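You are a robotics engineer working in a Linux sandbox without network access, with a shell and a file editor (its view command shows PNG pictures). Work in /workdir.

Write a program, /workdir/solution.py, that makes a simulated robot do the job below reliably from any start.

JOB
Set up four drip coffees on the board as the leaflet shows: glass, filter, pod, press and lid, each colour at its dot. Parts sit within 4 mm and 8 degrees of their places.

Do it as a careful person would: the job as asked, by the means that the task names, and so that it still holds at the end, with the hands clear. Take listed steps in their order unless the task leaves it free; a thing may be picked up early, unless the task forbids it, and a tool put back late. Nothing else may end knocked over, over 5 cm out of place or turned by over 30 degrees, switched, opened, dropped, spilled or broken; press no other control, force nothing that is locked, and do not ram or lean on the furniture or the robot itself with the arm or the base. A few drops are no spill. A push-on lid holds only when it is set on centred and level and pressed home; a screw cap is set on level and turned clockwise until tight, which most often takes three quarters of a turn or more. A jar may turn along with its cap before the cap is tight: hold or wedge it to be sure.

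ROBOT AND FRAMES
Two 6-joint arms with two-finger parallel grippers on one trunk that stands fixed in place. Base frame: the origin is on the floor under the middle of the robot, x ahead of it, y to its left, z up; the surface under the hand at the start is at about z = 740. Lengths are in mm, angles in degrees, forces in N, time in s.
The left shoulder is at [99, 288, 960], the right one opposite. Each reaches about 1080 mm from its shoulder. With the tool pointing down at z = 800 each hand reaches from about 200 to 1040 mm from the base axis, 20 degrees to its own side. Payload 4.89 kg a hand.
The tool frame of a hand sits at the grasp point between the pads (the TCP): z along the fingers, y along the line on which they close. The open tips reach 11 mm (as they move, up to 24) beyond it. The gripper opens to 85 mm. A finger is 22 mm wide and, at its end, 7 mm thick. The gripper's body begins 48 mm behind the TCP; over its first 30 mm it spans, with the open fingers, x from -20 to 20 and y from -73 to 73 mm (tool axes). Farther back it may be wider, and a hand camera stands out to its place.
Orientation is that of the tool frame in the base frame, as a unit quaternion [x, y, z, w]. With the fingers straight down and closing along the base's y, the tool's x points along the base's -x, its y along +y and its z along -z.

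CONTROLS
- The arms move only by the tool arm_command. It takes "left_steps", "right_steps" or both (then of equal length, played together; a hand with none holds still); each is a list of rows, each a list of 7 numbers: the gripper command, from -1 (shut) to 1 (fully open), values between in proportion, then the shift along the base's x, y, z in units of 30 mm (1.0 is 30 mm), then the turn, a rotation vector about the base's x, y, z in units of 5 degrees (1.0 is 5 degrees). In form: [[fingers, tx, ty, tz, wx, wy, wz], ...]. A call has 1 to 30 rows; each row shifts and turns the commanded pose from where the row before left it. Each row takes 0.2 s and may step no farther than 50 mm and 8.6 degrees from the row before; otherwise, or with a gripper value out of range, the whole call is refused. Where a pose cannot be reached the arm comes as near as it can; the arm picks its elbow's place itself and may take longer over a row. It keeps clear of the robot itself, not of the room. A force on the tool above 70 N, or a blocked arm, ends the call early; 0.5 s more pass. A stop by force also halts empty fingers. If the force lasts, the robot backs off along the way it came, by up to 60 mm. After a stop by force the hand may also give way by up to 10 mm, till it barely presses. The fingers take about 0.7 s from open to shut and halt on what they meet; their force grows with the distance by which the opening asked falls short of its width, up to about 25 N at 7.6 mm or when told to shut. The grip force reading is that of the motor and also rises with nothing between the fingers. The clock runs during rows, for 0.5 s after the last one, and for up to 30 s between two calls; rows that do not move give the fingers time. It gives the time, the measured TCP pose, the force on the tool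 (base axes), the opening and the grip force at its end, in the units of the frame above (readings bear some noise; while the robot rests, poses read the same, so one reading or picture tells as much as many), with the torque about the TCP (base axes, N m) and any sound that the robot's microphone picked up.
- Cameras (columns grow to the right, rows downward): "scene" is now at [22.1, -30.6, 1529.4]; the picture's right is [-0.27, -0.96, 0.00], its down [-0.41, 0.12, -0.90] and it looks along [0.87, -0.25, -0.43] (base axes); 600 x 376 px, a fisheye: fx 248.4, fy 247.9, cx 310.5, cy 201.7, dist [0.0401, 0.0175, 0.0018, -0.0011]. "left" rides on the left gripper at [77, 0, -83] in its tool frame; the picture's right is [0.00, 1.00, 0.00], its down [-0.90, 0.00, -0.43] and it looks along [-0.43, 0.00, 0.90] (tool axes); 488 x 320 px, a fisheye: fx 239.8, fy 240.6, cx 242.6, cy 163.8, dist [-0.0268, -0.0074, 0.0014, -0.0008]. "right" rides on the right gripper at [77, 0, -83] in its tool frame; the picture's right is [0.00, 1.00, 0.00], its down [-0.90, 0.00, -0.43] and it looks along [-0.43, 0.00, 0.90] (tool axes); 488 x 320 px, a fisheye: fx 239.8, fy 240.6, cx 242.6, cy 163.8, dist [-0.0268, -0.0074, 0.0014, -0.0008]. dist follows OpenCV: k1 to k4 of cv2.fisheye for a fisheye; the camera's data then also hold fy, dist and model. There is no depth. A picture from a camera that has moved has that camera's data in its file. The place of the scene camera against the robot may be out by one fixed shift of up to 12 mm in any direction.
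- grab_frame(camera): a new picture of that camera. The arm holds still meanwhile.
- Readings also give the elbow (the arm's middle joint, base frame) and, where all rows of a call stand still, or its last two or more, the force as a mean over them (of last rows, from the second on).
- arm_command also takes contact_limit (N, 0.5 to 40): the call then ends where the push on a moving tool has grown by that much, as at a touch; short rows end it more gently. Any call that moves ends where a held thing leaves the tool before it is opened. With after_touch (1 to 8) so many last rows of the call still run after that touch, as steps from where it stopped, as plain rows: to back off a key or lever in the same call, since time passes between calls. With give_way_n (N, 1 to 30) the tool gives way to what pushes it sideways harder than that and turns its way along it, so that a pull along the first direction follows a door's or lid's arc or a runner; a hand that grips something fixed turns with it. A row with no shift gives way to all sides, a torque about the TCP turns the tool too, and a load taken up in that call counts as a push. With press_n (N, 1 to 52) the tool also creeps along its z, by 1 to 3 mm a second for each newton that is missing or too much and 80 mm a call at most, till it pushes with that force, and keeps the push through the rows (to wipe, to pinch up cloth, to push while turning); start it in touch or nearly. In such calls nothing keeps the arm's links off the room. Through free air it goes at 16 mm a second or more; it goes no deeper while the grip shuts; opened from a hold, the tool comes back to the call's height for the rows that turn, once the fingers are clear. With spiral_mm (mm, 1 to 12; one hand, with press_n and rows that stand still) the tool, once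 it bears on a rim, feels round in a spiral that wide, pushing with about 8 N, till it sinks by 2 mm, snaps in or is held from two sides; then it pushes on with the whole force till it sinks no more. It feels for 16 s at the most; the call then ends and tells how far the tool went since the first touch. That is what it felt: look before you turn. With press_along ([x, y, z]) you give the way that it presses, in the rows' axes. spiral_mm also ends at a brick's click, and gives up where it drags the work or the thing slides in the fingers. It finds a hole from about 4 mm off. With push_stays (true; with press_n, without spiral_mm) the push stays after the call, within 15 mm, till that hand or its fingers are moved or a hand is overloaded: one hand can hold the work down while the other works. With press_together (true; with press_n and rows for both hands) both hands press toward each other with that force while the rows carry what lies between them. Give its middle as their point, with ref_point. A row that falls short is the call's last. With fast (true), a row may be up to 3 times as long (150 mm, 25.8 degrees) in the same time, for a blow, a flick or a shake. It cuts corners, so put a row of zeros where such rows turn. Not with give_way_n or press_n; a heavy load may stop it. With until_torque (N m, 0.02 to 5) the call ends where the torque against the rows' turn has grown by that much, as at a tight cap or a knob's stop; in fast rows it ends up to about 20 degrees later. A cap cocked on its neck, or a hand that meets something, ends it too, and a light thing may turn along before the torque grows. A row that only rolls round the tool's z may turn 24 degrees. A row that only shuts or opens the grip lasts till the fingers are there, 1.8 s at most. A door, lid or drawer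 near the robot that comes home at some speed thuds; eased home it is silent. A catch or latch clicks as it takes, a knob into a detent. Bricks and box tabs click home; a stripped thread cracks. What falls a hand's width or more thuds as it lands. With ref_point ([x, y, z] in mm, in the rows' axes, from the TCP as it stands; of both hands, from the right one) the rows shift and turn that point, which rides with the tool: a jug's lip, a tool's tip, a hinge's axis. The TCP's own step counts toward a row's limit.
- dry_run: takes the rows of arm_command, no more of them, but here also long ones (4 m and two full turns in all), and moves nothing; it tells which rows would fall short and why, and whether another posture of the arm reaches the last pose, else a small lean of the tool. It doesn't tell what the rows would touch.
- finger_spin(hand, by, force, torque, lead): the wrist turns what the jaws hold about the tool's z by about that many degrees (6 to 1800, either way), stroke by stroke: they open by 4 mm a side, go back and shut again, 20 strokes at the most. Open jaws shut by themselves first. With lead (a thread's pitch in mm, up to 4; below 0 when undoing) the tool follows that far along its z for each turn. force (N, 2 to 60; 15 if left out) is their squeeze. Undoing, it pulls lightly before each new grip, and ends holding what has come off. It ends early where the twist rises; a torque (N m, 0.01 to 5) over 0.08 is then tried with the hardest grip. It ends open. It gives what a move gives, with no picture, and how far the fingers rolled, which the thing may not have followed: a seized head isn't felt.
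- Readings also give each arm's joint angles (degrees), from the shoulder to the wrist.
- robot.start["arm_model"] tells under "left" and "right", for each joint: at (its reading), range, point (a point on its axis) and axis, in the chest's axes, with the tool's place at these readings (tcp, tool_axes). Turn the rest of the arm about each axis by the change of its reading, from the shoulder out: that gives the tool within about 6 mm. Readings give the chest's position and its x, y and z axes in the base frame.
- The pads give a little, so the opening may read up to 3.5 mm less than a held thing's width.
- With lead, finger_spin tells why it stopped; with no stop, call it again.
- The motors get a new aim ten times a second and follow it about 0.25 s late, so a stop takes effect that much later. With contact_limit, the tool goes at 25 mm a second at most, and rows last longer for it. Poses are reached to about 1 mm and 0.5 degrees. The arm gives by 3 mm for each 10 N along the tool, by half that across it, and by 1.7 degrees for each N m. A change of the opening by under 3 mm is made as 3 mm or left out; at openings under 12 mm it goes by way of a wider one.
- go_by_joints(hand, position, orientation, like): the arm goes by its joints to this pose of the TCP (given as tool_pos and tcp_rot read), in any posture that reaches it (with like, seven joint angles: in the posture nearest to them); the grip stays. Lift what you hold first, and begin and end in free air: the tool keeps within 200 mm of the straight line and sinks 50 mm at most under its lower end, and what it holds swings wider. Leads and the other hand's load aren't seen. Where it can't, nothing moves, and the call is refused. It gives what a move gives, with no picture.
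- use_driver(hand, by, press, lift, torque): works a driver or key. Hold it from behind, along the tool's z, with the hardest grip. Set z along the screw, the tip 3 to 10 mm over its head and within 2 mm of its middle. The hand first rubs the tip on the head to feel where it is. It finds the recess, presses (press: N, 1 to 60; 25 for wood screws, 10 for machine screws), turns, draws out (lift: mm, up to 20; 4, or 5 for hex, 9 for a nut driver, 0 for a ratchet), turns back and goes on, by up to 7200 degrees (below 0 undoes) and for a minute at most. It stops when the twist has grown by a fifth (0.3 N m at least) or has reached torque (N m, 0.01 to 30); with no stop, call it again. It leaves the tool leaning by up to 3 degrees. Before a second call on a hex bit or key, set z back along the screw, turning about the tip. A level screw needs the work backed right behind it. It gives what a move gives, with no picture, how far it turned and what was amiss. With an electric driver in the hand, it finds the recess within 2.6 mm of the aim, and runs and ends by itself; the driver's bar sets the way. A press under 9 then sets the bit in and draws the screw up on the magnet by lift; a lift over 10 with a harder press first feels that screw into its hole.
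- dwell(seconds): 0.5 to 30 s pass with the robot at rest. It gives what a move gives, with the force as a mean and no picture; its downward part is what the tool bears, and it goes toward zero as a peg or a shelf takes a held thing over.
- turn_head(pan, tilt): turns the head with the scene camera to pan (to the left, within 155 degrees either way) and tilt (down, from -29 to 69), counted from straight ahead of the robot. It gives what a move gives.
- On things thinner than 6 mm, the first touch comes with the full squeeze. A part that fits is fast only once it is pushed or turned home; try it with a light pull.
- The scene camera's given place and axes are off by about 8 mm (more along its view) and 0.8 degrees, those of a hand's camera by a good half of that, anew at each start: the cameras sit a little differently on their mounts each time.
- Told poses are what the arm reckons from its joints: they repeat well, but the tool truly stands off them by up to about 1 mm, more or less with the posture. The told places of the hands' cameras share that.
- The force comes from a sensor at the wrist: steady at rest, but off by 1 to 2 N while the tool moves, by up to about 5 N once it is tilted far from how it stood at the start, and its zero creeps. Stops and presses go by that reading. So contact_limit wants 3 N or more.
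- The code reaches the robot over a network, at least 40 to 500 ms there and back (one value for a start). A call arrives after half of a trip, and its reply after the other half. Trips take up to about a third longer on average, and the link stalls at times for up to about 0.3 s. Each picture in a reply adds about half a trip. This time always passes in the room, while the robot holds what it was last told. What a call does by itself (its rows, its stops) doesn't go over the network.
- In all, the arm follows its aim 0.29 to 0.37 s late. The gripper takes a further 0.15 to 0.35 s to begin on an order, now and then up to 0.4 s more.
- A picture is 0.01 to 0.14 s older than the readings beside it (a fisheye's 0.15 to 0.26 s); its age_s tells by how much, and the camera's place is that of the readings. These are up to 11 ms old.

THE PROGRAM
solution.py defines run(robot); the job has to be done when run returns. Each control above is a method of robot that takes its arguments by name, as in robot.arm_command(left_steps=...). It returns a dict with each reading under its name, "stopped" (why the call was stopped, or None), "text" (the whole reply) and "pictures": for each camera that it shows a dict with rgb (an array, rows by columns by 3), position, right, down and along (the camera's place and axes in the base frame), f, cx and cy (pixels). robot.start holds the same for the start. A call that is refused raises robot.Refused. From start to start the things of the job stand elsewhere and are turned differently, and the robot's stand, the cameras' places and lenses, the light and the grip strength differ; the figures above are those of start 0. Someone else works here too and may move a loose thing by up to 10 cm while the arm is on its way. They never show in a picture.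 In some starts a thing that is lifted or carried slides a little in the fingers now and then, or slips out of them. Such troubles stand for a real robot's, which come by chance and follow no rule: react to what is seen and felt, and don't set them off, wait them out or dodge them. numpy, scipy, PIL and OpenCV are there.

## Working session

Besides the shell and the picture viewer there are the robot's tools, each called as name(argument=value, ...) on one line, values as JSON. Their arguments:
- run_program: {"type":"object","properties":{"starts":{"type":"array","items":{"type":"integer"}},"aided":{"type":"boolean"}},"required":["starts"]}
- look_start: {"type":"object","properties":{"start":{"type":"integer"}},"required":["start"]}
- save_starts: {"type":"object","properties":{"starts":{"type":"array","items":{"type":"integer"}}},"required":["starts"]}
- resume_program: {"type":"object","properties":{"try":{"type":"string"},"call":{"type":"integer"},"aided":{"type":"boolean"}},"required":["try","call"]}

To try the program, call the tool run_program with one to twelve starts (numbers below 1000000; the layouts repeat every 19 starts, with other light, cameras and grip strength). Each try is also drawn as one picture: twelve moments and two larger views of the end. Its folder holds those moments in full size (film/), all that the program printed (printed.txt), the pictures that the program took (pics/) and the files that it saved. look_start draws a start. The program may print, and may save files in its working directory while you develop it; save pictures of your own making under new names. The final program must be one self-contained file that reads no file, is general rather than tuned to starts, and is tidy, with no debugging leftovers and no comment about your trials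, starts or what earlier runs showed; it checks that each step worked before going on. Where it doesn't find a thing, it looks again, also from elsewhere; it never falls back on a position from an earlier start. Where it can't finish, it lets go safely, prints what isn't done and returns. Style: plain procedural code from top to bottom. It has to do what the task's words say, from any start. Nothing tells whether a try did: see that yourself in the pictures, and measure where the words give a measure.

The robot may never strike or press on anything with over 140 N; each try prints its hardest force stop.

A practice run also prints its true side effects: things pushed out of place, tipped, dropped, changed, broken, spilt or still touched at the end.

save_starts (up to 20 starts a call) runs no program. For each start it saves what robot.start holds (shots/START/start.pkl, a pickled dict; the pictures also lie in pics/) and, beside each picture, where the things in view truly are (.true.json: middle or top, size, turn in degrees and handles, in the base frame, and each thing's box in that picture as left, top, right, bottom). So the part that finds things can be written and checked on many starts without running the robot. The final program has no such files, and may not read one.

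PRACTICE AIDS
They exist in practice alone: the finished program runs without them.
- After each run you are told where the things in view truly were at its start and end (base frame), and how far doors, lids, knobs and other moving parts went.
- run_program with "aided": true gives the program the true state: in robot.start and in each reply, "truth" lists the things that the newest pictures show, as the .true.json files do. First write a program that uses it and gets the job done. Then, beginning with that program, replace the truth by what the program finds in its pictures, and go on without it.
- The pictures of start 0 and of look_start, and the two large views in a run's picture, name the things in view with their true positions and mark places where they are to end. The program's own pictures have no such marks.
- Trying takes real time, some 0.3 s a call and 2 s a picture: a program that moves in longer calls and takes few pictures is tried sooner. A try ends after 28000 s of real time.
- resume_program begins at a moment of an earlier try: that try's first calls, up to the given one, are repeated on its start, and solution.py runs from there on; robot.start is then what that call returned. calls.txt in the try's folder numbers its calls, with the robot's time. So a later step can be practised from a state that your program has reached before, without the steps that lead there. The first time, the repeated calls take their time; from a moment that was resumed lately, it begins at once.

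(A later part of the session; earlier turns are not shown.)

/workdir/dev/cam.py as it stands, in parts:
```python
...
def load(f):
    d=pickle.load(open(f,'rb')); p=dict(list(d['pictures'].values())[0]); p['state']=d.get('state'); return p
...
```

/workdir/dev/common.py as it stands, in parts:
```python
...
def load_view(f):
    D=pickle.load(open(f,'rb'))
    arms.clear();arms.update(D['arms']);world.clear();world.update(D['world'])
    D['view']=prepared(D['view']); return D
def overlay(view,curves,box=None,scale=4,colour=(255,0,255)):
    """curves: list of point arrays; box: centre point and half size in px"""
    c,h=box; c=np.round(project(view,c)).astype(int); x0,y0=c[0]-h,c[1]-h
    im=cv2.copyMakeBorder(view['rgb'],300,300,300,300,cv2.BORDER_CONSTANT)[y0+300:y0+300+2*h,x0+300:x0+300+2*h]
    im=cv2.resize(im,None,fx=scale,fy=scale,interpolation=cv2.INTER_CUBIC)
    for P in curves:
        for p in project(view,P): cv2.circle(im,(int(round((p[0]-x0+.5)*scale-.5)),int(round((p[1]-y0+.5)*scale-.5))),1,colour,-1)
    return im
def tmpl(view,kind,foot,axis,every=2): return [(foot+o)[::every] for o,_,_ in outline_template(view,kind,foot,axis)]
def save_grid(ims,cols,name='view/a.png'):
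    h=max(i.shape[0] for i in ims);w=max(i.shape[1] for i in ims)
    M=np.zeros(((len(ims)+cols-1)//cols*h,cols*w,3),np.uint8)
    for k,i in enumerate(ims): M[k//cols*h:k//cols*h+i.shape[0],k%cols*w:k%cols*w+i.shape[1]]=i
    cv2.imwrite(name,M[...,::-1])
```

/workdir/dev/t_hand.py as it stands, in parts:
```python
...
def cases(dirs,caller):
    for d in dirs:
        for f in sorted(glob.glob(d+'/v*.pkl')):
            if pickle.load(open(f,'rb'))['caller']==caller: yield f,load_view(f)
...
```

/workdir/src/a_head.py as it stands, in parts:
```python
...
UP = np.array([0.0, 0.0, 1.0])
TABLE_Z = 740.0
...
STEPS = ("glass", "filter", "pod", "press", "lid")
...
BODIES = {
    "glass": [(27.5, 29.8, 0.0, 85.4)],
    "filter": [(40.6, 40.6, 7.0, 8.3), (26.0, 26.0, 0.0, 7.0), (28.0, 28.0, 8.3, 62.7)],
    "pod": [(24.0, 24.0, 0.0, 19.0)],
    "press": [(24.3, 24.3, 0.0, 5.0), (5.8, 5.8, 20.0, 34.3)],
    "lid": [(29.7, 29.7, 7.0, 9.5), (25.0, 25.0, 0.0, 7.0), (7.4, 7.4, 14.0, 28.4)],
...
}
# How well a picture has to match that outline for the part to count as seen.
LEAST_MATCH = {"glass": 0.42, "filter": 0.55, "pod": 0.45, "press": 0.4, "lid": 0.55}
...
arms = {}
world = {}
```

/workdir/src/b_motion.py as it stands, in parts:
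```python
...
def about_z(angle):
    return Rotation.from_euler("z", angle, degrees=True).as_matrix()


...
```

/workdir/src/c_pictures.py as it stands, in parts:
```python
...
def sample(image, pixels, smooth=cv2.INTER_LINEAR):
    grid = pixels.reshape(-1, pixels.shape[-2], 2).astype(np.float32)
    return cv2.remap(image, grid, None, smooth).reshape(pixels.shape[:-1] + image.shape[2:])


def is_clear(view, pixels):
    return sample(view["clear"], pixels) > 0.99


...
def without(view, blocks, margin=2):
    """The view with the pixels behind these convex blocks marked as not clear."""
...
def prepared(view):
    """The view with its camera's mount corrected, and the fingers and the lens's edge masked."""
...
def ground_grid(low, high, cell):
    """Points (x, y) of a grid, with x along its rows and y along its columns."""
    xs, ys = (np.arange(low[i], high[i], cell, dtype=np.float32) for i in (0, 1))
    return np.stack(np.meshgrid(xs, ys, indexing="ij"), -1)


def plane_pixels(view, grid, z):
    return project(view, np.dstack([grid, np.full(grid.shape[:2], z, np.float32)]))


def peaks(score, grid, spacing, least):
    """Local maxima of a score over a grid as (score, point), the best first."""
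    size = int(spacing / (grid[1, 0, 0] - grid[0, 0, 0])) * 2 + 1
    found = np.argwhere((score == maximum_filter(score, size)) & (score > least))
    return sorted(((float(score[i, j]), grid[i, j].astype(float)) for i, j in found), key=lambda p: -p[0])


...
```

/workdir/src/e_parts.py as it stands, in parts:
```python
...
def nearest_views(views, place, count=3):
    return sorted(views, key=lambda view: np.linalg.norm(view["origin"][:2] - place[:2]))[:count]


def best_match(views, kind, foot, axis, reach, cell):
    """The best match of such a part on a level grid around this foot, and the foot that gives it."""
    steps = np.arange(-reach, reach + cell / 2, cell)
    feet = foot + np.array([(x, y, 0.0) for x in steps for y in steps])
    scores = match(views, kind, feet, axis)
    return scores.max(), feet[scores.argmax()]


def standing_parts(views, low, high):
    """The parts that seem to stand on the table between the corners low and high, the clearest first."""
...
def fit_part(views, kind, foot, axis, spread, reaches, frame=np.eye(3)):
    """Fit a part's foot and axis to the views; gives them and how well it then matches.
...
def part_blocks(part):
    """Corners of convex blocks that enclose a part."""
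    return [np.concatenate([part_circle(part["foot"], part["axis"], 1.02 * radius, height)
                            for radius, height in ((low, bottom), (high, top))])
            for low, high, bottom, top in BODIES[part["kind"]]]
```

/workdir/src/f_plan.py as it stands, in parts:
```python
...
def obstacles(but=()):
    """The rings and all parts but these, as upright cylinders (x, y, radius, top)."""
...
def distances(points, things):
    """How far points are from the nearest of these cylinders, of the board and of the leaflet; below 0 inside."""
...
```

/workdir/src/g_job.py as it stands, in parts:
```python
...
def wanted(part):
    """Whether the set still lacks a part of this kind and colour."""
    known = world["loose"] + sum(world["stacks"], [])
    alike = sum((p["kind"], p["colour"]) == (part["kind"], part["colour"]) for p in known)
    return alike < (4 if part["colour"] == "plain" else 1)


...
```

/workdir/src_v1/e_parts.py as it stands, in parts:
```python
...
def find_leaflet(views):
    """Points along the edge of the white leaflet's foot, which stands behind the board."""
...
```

View /workdir/view/a.png

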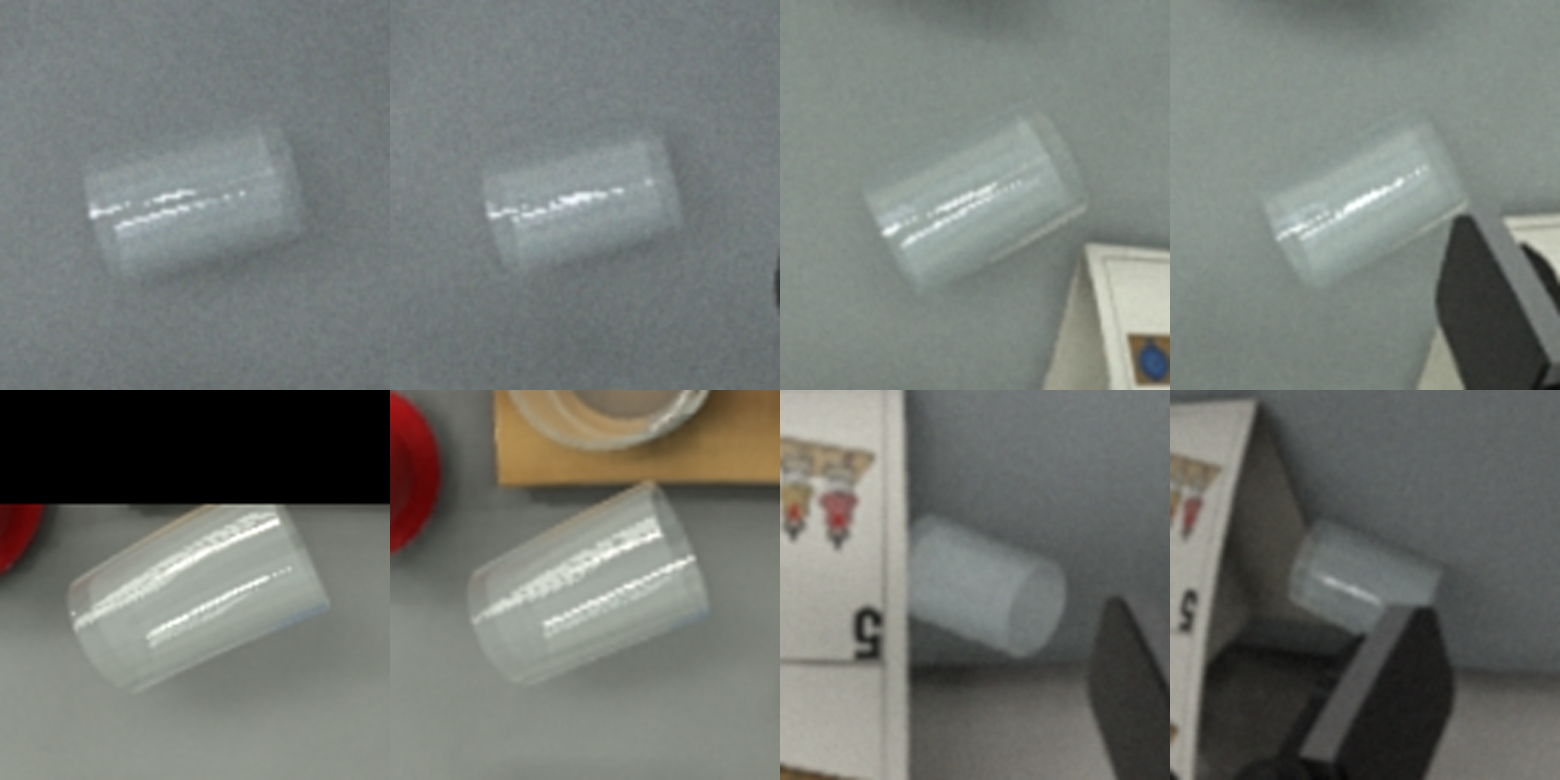

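```bash
cd /workdir && python3 - <<'E'
p='src/a_head.py'; s=open(p).read()
s=s.replace('''# How well a picture has''','''# The tilts at which it can come to rest after a fall.
RESTS = {"glass": (88.4, 180.0), "filter": (103.0, 180.0), "pod": (90.0, 180.0), "press": (122.0,), "lid": (138.5,)}
# How well a picture has''')
open(p,'w').write(s)
p='src/e_parts.py'; s=open(p).read()
s+='''

# ---------------------------------------------------------------- finding parts that have fallen

def tilted(tilt, heading=0.0):
    """An axis that leans from upright towards a heading."""
    return about_z(heading) @ (np.sin(np.radians(tilt)), 0.0, np.cos(np.radians(tilt)))


def half_length(kind):
    return BODIES[kind][-1][3] / 2


def middle(part):
    return part["foot"] + half_length(part["kind"]) * part["axis"]


def resting_foot(kind, place, axis, floor=TABLE_Z):
    """The foot of a part that rests on a floor with this axis and with its middle over this place."""
    rise = max(radius * np.hypot(*axis[:2]) - height * axis[2]
               for low, high, bottom, top in BODIES[kind] for radius, height in ((low, bottom), (high, top)))
    return np.append(place - half_length(kind) * axis[:2], floor + rise)


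def strange_places(views, low, high):
    """Places on the table at which the views show something that isn't known, the most striking first."""
    grid = ground_grid(low, high, 4.0)
    blocks = [block for part in world["loose"] + sum(world["stacks"], []) for block in part_blocks(part)]
    free = distances(np.dstack([grid, np.full(grid.shape[:2], TABLE_Z + 10.0)]), obstacles()) > 4.0
    total, count = np.zeros((2,) + grid.shape[:2], np.float32)
    for view in views:
        view = without(view, blocks, 3)
        busy = cv2.GaussianBlur(np.linalg.norm(view["edges"], axis=2) ** 2, (0, 0), 1.5)
        pixels = plane_pixels(view, grid, TABLE_Z + 15.0)
        slant = np.linalg.norm(grid - view["origin"][:2], axis=2) / (view["origin"][2] - TABLE_Z)
        weight = np.float32(is_clear(view, pixels) * free / (1 + slant ** 2) ** 2)
        total, count = total + weight * sample(busy, pixels), count + weight
    score = cv2.GaussianBlur(total / (count + 0.05), (0, 0), 4.0)
    return grid, score


def search_rests(views, kind, place, reach, floor=TABLE_Z):
    """The best fit of a part of this kind near a place for each way that it can lie, as (match, foot, axis)."""
    fits = []
    for tilt in RESTS[kind]:
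        axes = [tilted(tilt, heading) for heading in range(0, 360, 10 if tilt < 180.0 else 360)]
        rough = [(*best_match(views, kind, resting_foot(kind, place, axis, floor), axis, reach, 3.0), axis) for axis in axes]
        for _, foot, axis in sorted(rough, key=lambda r: -r[0])[:4]:
            foot, axis, score = fit_part(views, kind, foot, axis, (3, 3, 0, 0, 0, 5), (4, 3, 2))
            fits.append((score, foot, axis))
    return sorted(fits, key=lambda fit: -fit[0])
'''
open(p,'w').write(s)
E
cat > dev/t_fall.py <<'E'
exec(open('/workdir/dev/common.py').read())
def survey_after(d,n):
    fs=[f for f in sorted(glob.glob(d+'/v*.pkl'))]
    first=[]
    for f in fs:
        D=pickle.load(open(f,'rb'))
        if D['caller']=='take': break
        first.append(D['view'])
    S=[]
    for f in fs:
        if int(f[-8:-4])>n:
            D=pickle.load(open(f,'rb'))
            if D['caller']=='look_from': S.append(f)
            elif S: break
    S=S[:12]
    D=load_view(S[-1]); V=[prepared(pickle.load(open(f,'rb'))['view']) for f in S]
    for p in sum(world['stacks'],[]): p.setdefault('axis',UP)
    world['leaflet']=find_leaflet(V,world['board']); world['loose']=[]
    for part in standing_parts(V,(380.,-750.),(1150.,750.)):
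        if wanted(part): world['loose'].append(part)
    return V,[prepared(v) for v in first]
CASES=[('009_start119',74,'glass'),('009_start120',117,'glass'),('009_start121',74,'glass'),('008_start110',69,'glass'),('009_start113',135,'filter'),('009_start118',251,'pod')]
if __name__=='__main__':
    out={}
    for d,n,k in CASES:
        V,F=survey_after('runs/'+d,n)
        out[d]=([{a:b for a,b in v.items() if a not in('log','clear','edges')} for v in V],dict(world),dict(arms),k)
        print(d,[sum(p['kind']==k for p in world['loose']+sum(world['stacks'],[])) for k in STEPS])
    pickle.dump(out,open('/tmp/cases.pkl','wb'))
E
time python3 dev/t_fall.py
cat > dev/t_fall2.py <<'E'
exec(open('/workdir/dev/common.py').read())
ims=[]
for d,(V,W,A,k) in pickle.load(open('/tmp/cases.pkl','rb')).items():
    world.update(W);arms.update(A);V=[prepared(v) for v in V]
    t=time.time();g,s=strange_places(V,(380.,-750.),(1150.,750.))
    ims.append(cv2.resize(np.dstack([np.uint8(np.clip(s*600,0,255))]*3)[::-1,::-1],None,fx=1.5,fy=1.5))
save_grid(ims,2)
E
python3 dev/t_fall2.py
```

```text
009_start119 [4, 4, 4, 4, 4]
009_start120 [4, 4, 4, 3, 4]
009_start121 [4, 4, 4, 4, 4]
008_start110 [3, 4, 4, 4, 4]
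009_start113 [4, 3, 4, 4, 4]
009_start118 [4, 4, 3, 4, 4]
real	1m29.458s
user	1m34.310s
sys	0m7.332s
```

View /workdir/view/a.png

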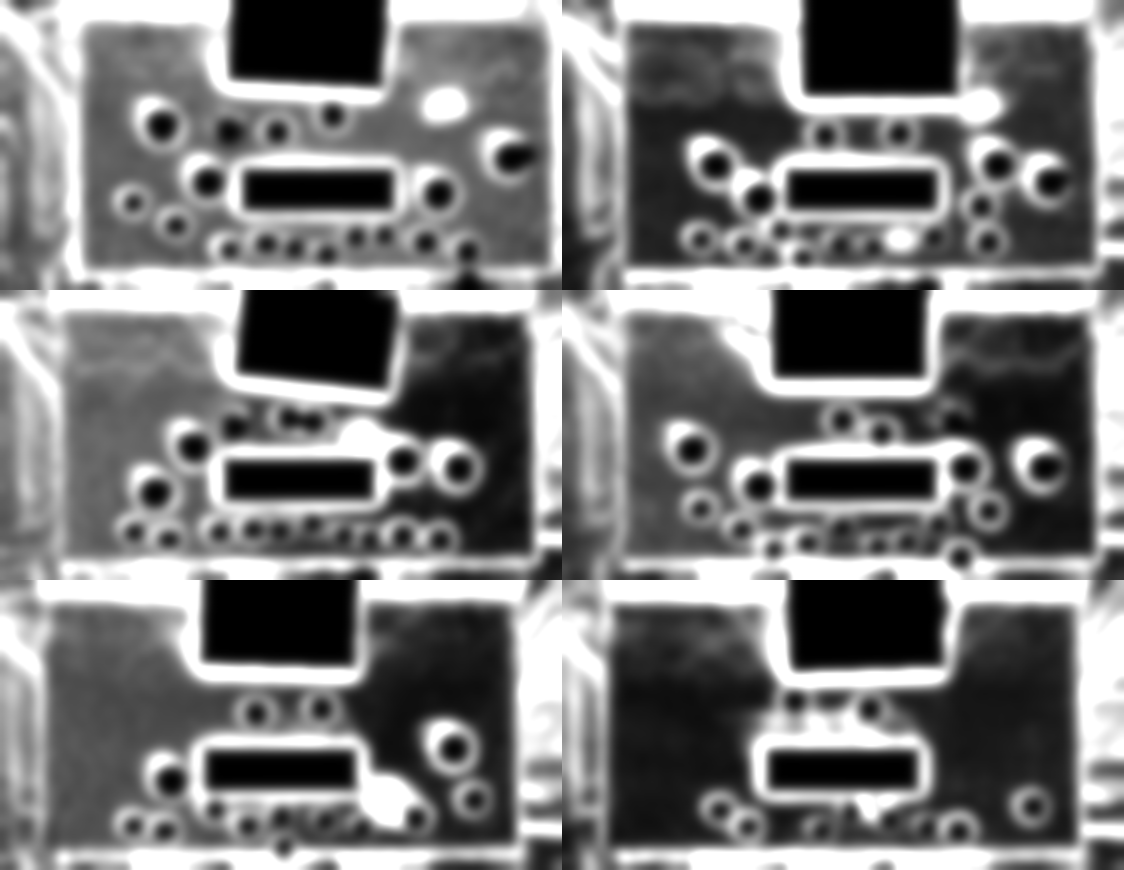

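```bash
cd /workdir && cat > dev/t_fall2.py <<'E'
exec(open('/workdir/dev/t_fall.py').read().split("if __name__")[0])
ims=[]
def busy_map(views,parts):
    grid=ground_grid((380.,-750.),(1150.,750.),2.0)
    blocks=[b for p in parts for b in part_blocks(p)]
    total,count=np.zeros((2,)+grid.shape[:2],np.float32)
    for view in views:
        view=without(view,blocks,3)
        img=cv2.GaussianBlur(view['log'],(0,0),1.0)
        busy=np.linalg.norm(img-cv2.GaussianBlur(img,(0,0),2.5),axis=2)
        busy=cv2.GaussianBlur(busy**2/(busy**2+0.04**2),(0,0),1.0)
        pixels=plane_pixels(view,grid,TABLE_Z+15)
        slant=np.linalg.norm(grid-view['origin'][:2],axis=2)/(view['origin'][2]-TABLE_Z)
        w=np.float32(is_clear(view,pixels)/(1+slant**2)**2)
        total+=w*sample(busy,pixels);count+=w
    return grid,total/(count+0.02)
for d,(V,W,A,k) in pickle.load(open('/tmp/cases.pkl','rb')).items():
    world.update(W);arms.update(A);V=[prepared(v) for v in V]
    F=[]
    for f in sorted(glob.glob('runs/'+d+'/v*.pkl')):
        D=pickle.load(open(f,'rb'))
        if D['caller']=='take': break
        if D['caller']=='look_from': F.append(prepared(D['view']))
    known=[p for p in world['loose'] if p['kind']!='glass']+sum(world['stacks'],[])
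    g,a=busy_map(V,known); g,b=busy_map(F,known)
    s=cv2.GaussianBlur(np.maximum(a-cv2.dilate(b,np.ones((3,3))),0),(0,0),8.0)
    print(d,[(round(x,3),p.astype(int).tolist()) for x,p in peaks(s,g,40,0.005)[:6]])
    ims.append(cv2.resize(np.dstack([np.uint8(np.clip(s*2500,0,255))]*3)[::-1,::-1],None,fx=.75,fy=.75))
save_grid(ims,2)
E
python3 dev/t_fall2.py
```

```text
009_start119 [(0.302, [868, -466]), (0.187, [380, 106]), (0.102, [380, -4]), (0.099, [400, -94]), (0.081, [380, 350]), (0.078, [1148, -110])]
009_start120 [(0.329, [380, 110]), (0.27, [862, -386]), (0.126, [380, 366]), (0.093, [1084, -160]), (0.06, [1084, 30]), (0.06, [408, -90])]
009_start121 [(0.347, [750, -230]), (0.341, [380, 114]), (0.101, [1148, -408]), (0.083, [380, 366]), (0.081, [810, 20]), (0.073, [408, -88])]
008_start110 [(0.331, [380, 116]), (0.211, [1024, 278]), (0.21, [1082, 254]), (0.164, [380, 358]), (0.096, [406, -96]), (0.08, [408, -158])]
009_start113 [(0.488, [538, -288]), (0.281, [380, 114]), (0.16, [380, 374]), (0.092, [1148, -106]), (0.077, [404, -90]), (0.076, [412, -158])]
009_start118 [(0.379, [550, -68]), (0.317, [380, 128]), (0.13, [380, 378]), (0.111, [1130, -78]), (0.096, [406, -96]), (0.079, [1148, -602])]
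```

View /workdir/view/a.png

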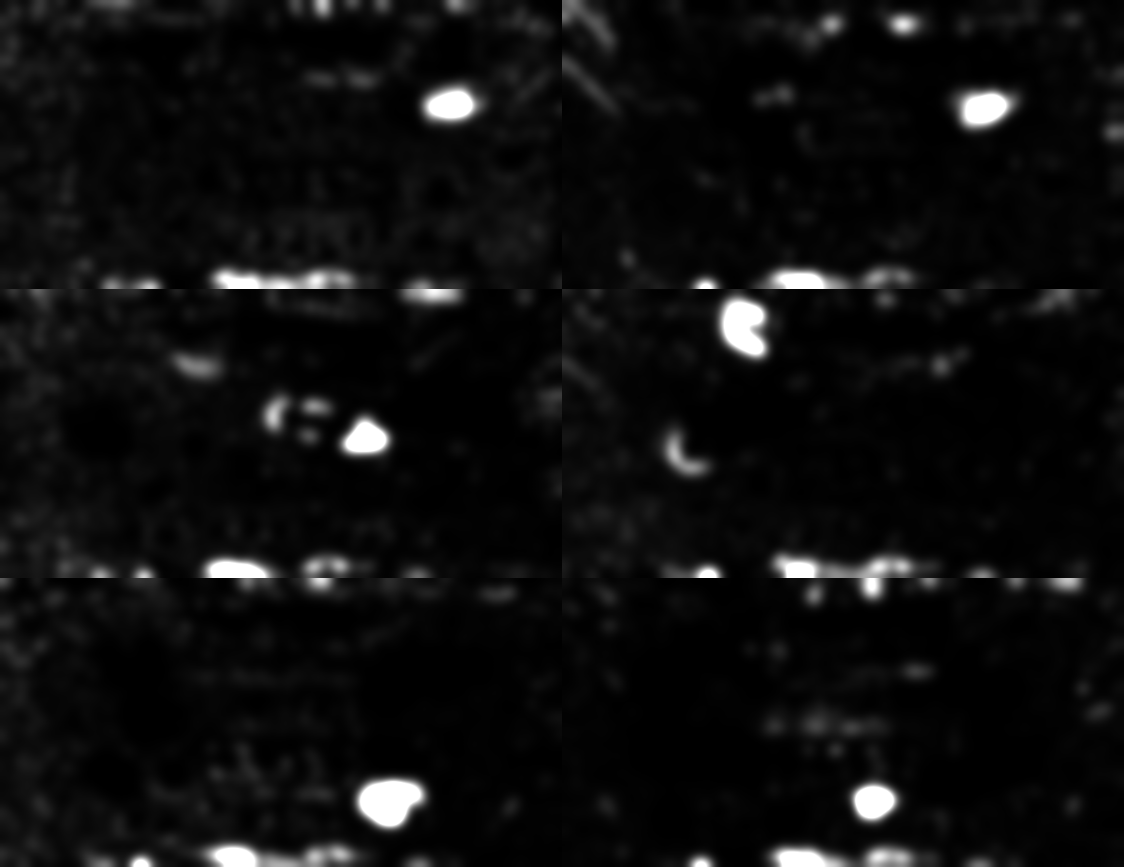

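```bash
cd /workdir && cat > dev/t_fall3.py <<'E'
exec(open('/workdir/dev/common.py').read())
ims=[]
P={'009_start119':(868,-466),'009_start120':(862,-386),'009_start121':(750,-230),'008_start110':(1024,278),'009_start113':(538,-288),'009_start118':(550,-68)}
for d,(V,W,A,k) in pickle.load(open('/tmp/cases.pkl','rb')).items():
    world.update(W);arms.update(A);V=[prepared(v) for v in V]
    p=np.array(P[d],float);N=nearest_views(V,p);t=time.time()
    F=search_rests(N,k,p,36.0)
    print(d,'%.1fs'%(time.time()-t),[(round(s,2),(f+half_length(k)*a).round(0).tolist()[:2],int(np.degrees(np.arccos(a[2]))),int(np.degrees(np.arctan2(a[1],a[0])))) for s,f,a in F], 'up %.2f'%best_match(N,k,np.append(p,TABLE_Z),UP,36,2)[0])
    s,f,a=F[0]
    for v in N[:2]: ims.append(overlay(v,tmpl(v,k,f,a),(f+half_length(k)*a,55),3))
save_grid(ims,4)
E
python3 dev/t_fall3.py
```

```text
009_start119 1.7s [(np.float64(0.48), [853.0, -440.0], 88, -73), (np.float64(0.47), [852.0, -441.0], 88, -75), (np.float64(0.4), [852.0, -440.0], 88, 108), (np.float64(0.38), [852.0, -441.0], 88, 103), (np.float64(0.13), [833.0, -431.0], 180, 0)] up 0.11
009_start120 1.6s [(np.float64(0.52), [849.0, -374.0], 88, -59), (np.float64(0.49), [849.0, -373.0], 88, 124), (np.float64(0.48), [851.0, -372.0], 88, -53), (np.float64(0.47), [849.0, -373.0], 88, 126), (np.float64(0.08), [837.0, -376.0], 179, 0)] up 0.11
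009_start121 1.6s [(np.float64(0.78), [747.0, -216.0], 88, 113), (np.float64(0.77), [747.0, -216.0], 88, 115), (np.float64(0.76), [747.0, -215.0], 88, -68), (np.float64(0.7), [746.0, -216.0], 88, -63), (np.float64(0.28), [746.0, -220.0], 179, 0)] up 0.21
008_start110 1.9s [(np.float64(0.72), [1028.0, 242.0], 88, 62), (np.float64(0.71), [1028.0, 242.0], 88, 63), (np.float64(0.66), [1029.0, 244.0], 88, -119), (np.float64(0.6), [1034.0, 242.0], 88, 76), (np.float64(0.09), [1058.0, 277.0], 180, 0)] up 0.23
009_start113 4.1s [(np.float64(0.85), [547.0, -299.0], 180, 0), (np.float64(0.36), [547.0, -304.0], 103, -99), (np.float64(0.34), [554.0, -289.0], 103, -91), (np.float64(0.34), [547.0, -293.0], 103, -80), (np.float64(0.3), [544.0, -298.0], 103, -112)] up 0.54
009_start118 1.3s [(np.float64(0.93), [552.0, -87.0], 180, 0), (np.float64(0.37), [550.0, -88.0], 90, 40), (np.float64(0.37), [550.0, -88.0], 90, -139), (np.float64(0.36), [549.0, -88.0], 90, 49), (np.float64(0.36), [549.0, -88.0], 90, -130)] up 0.55
```

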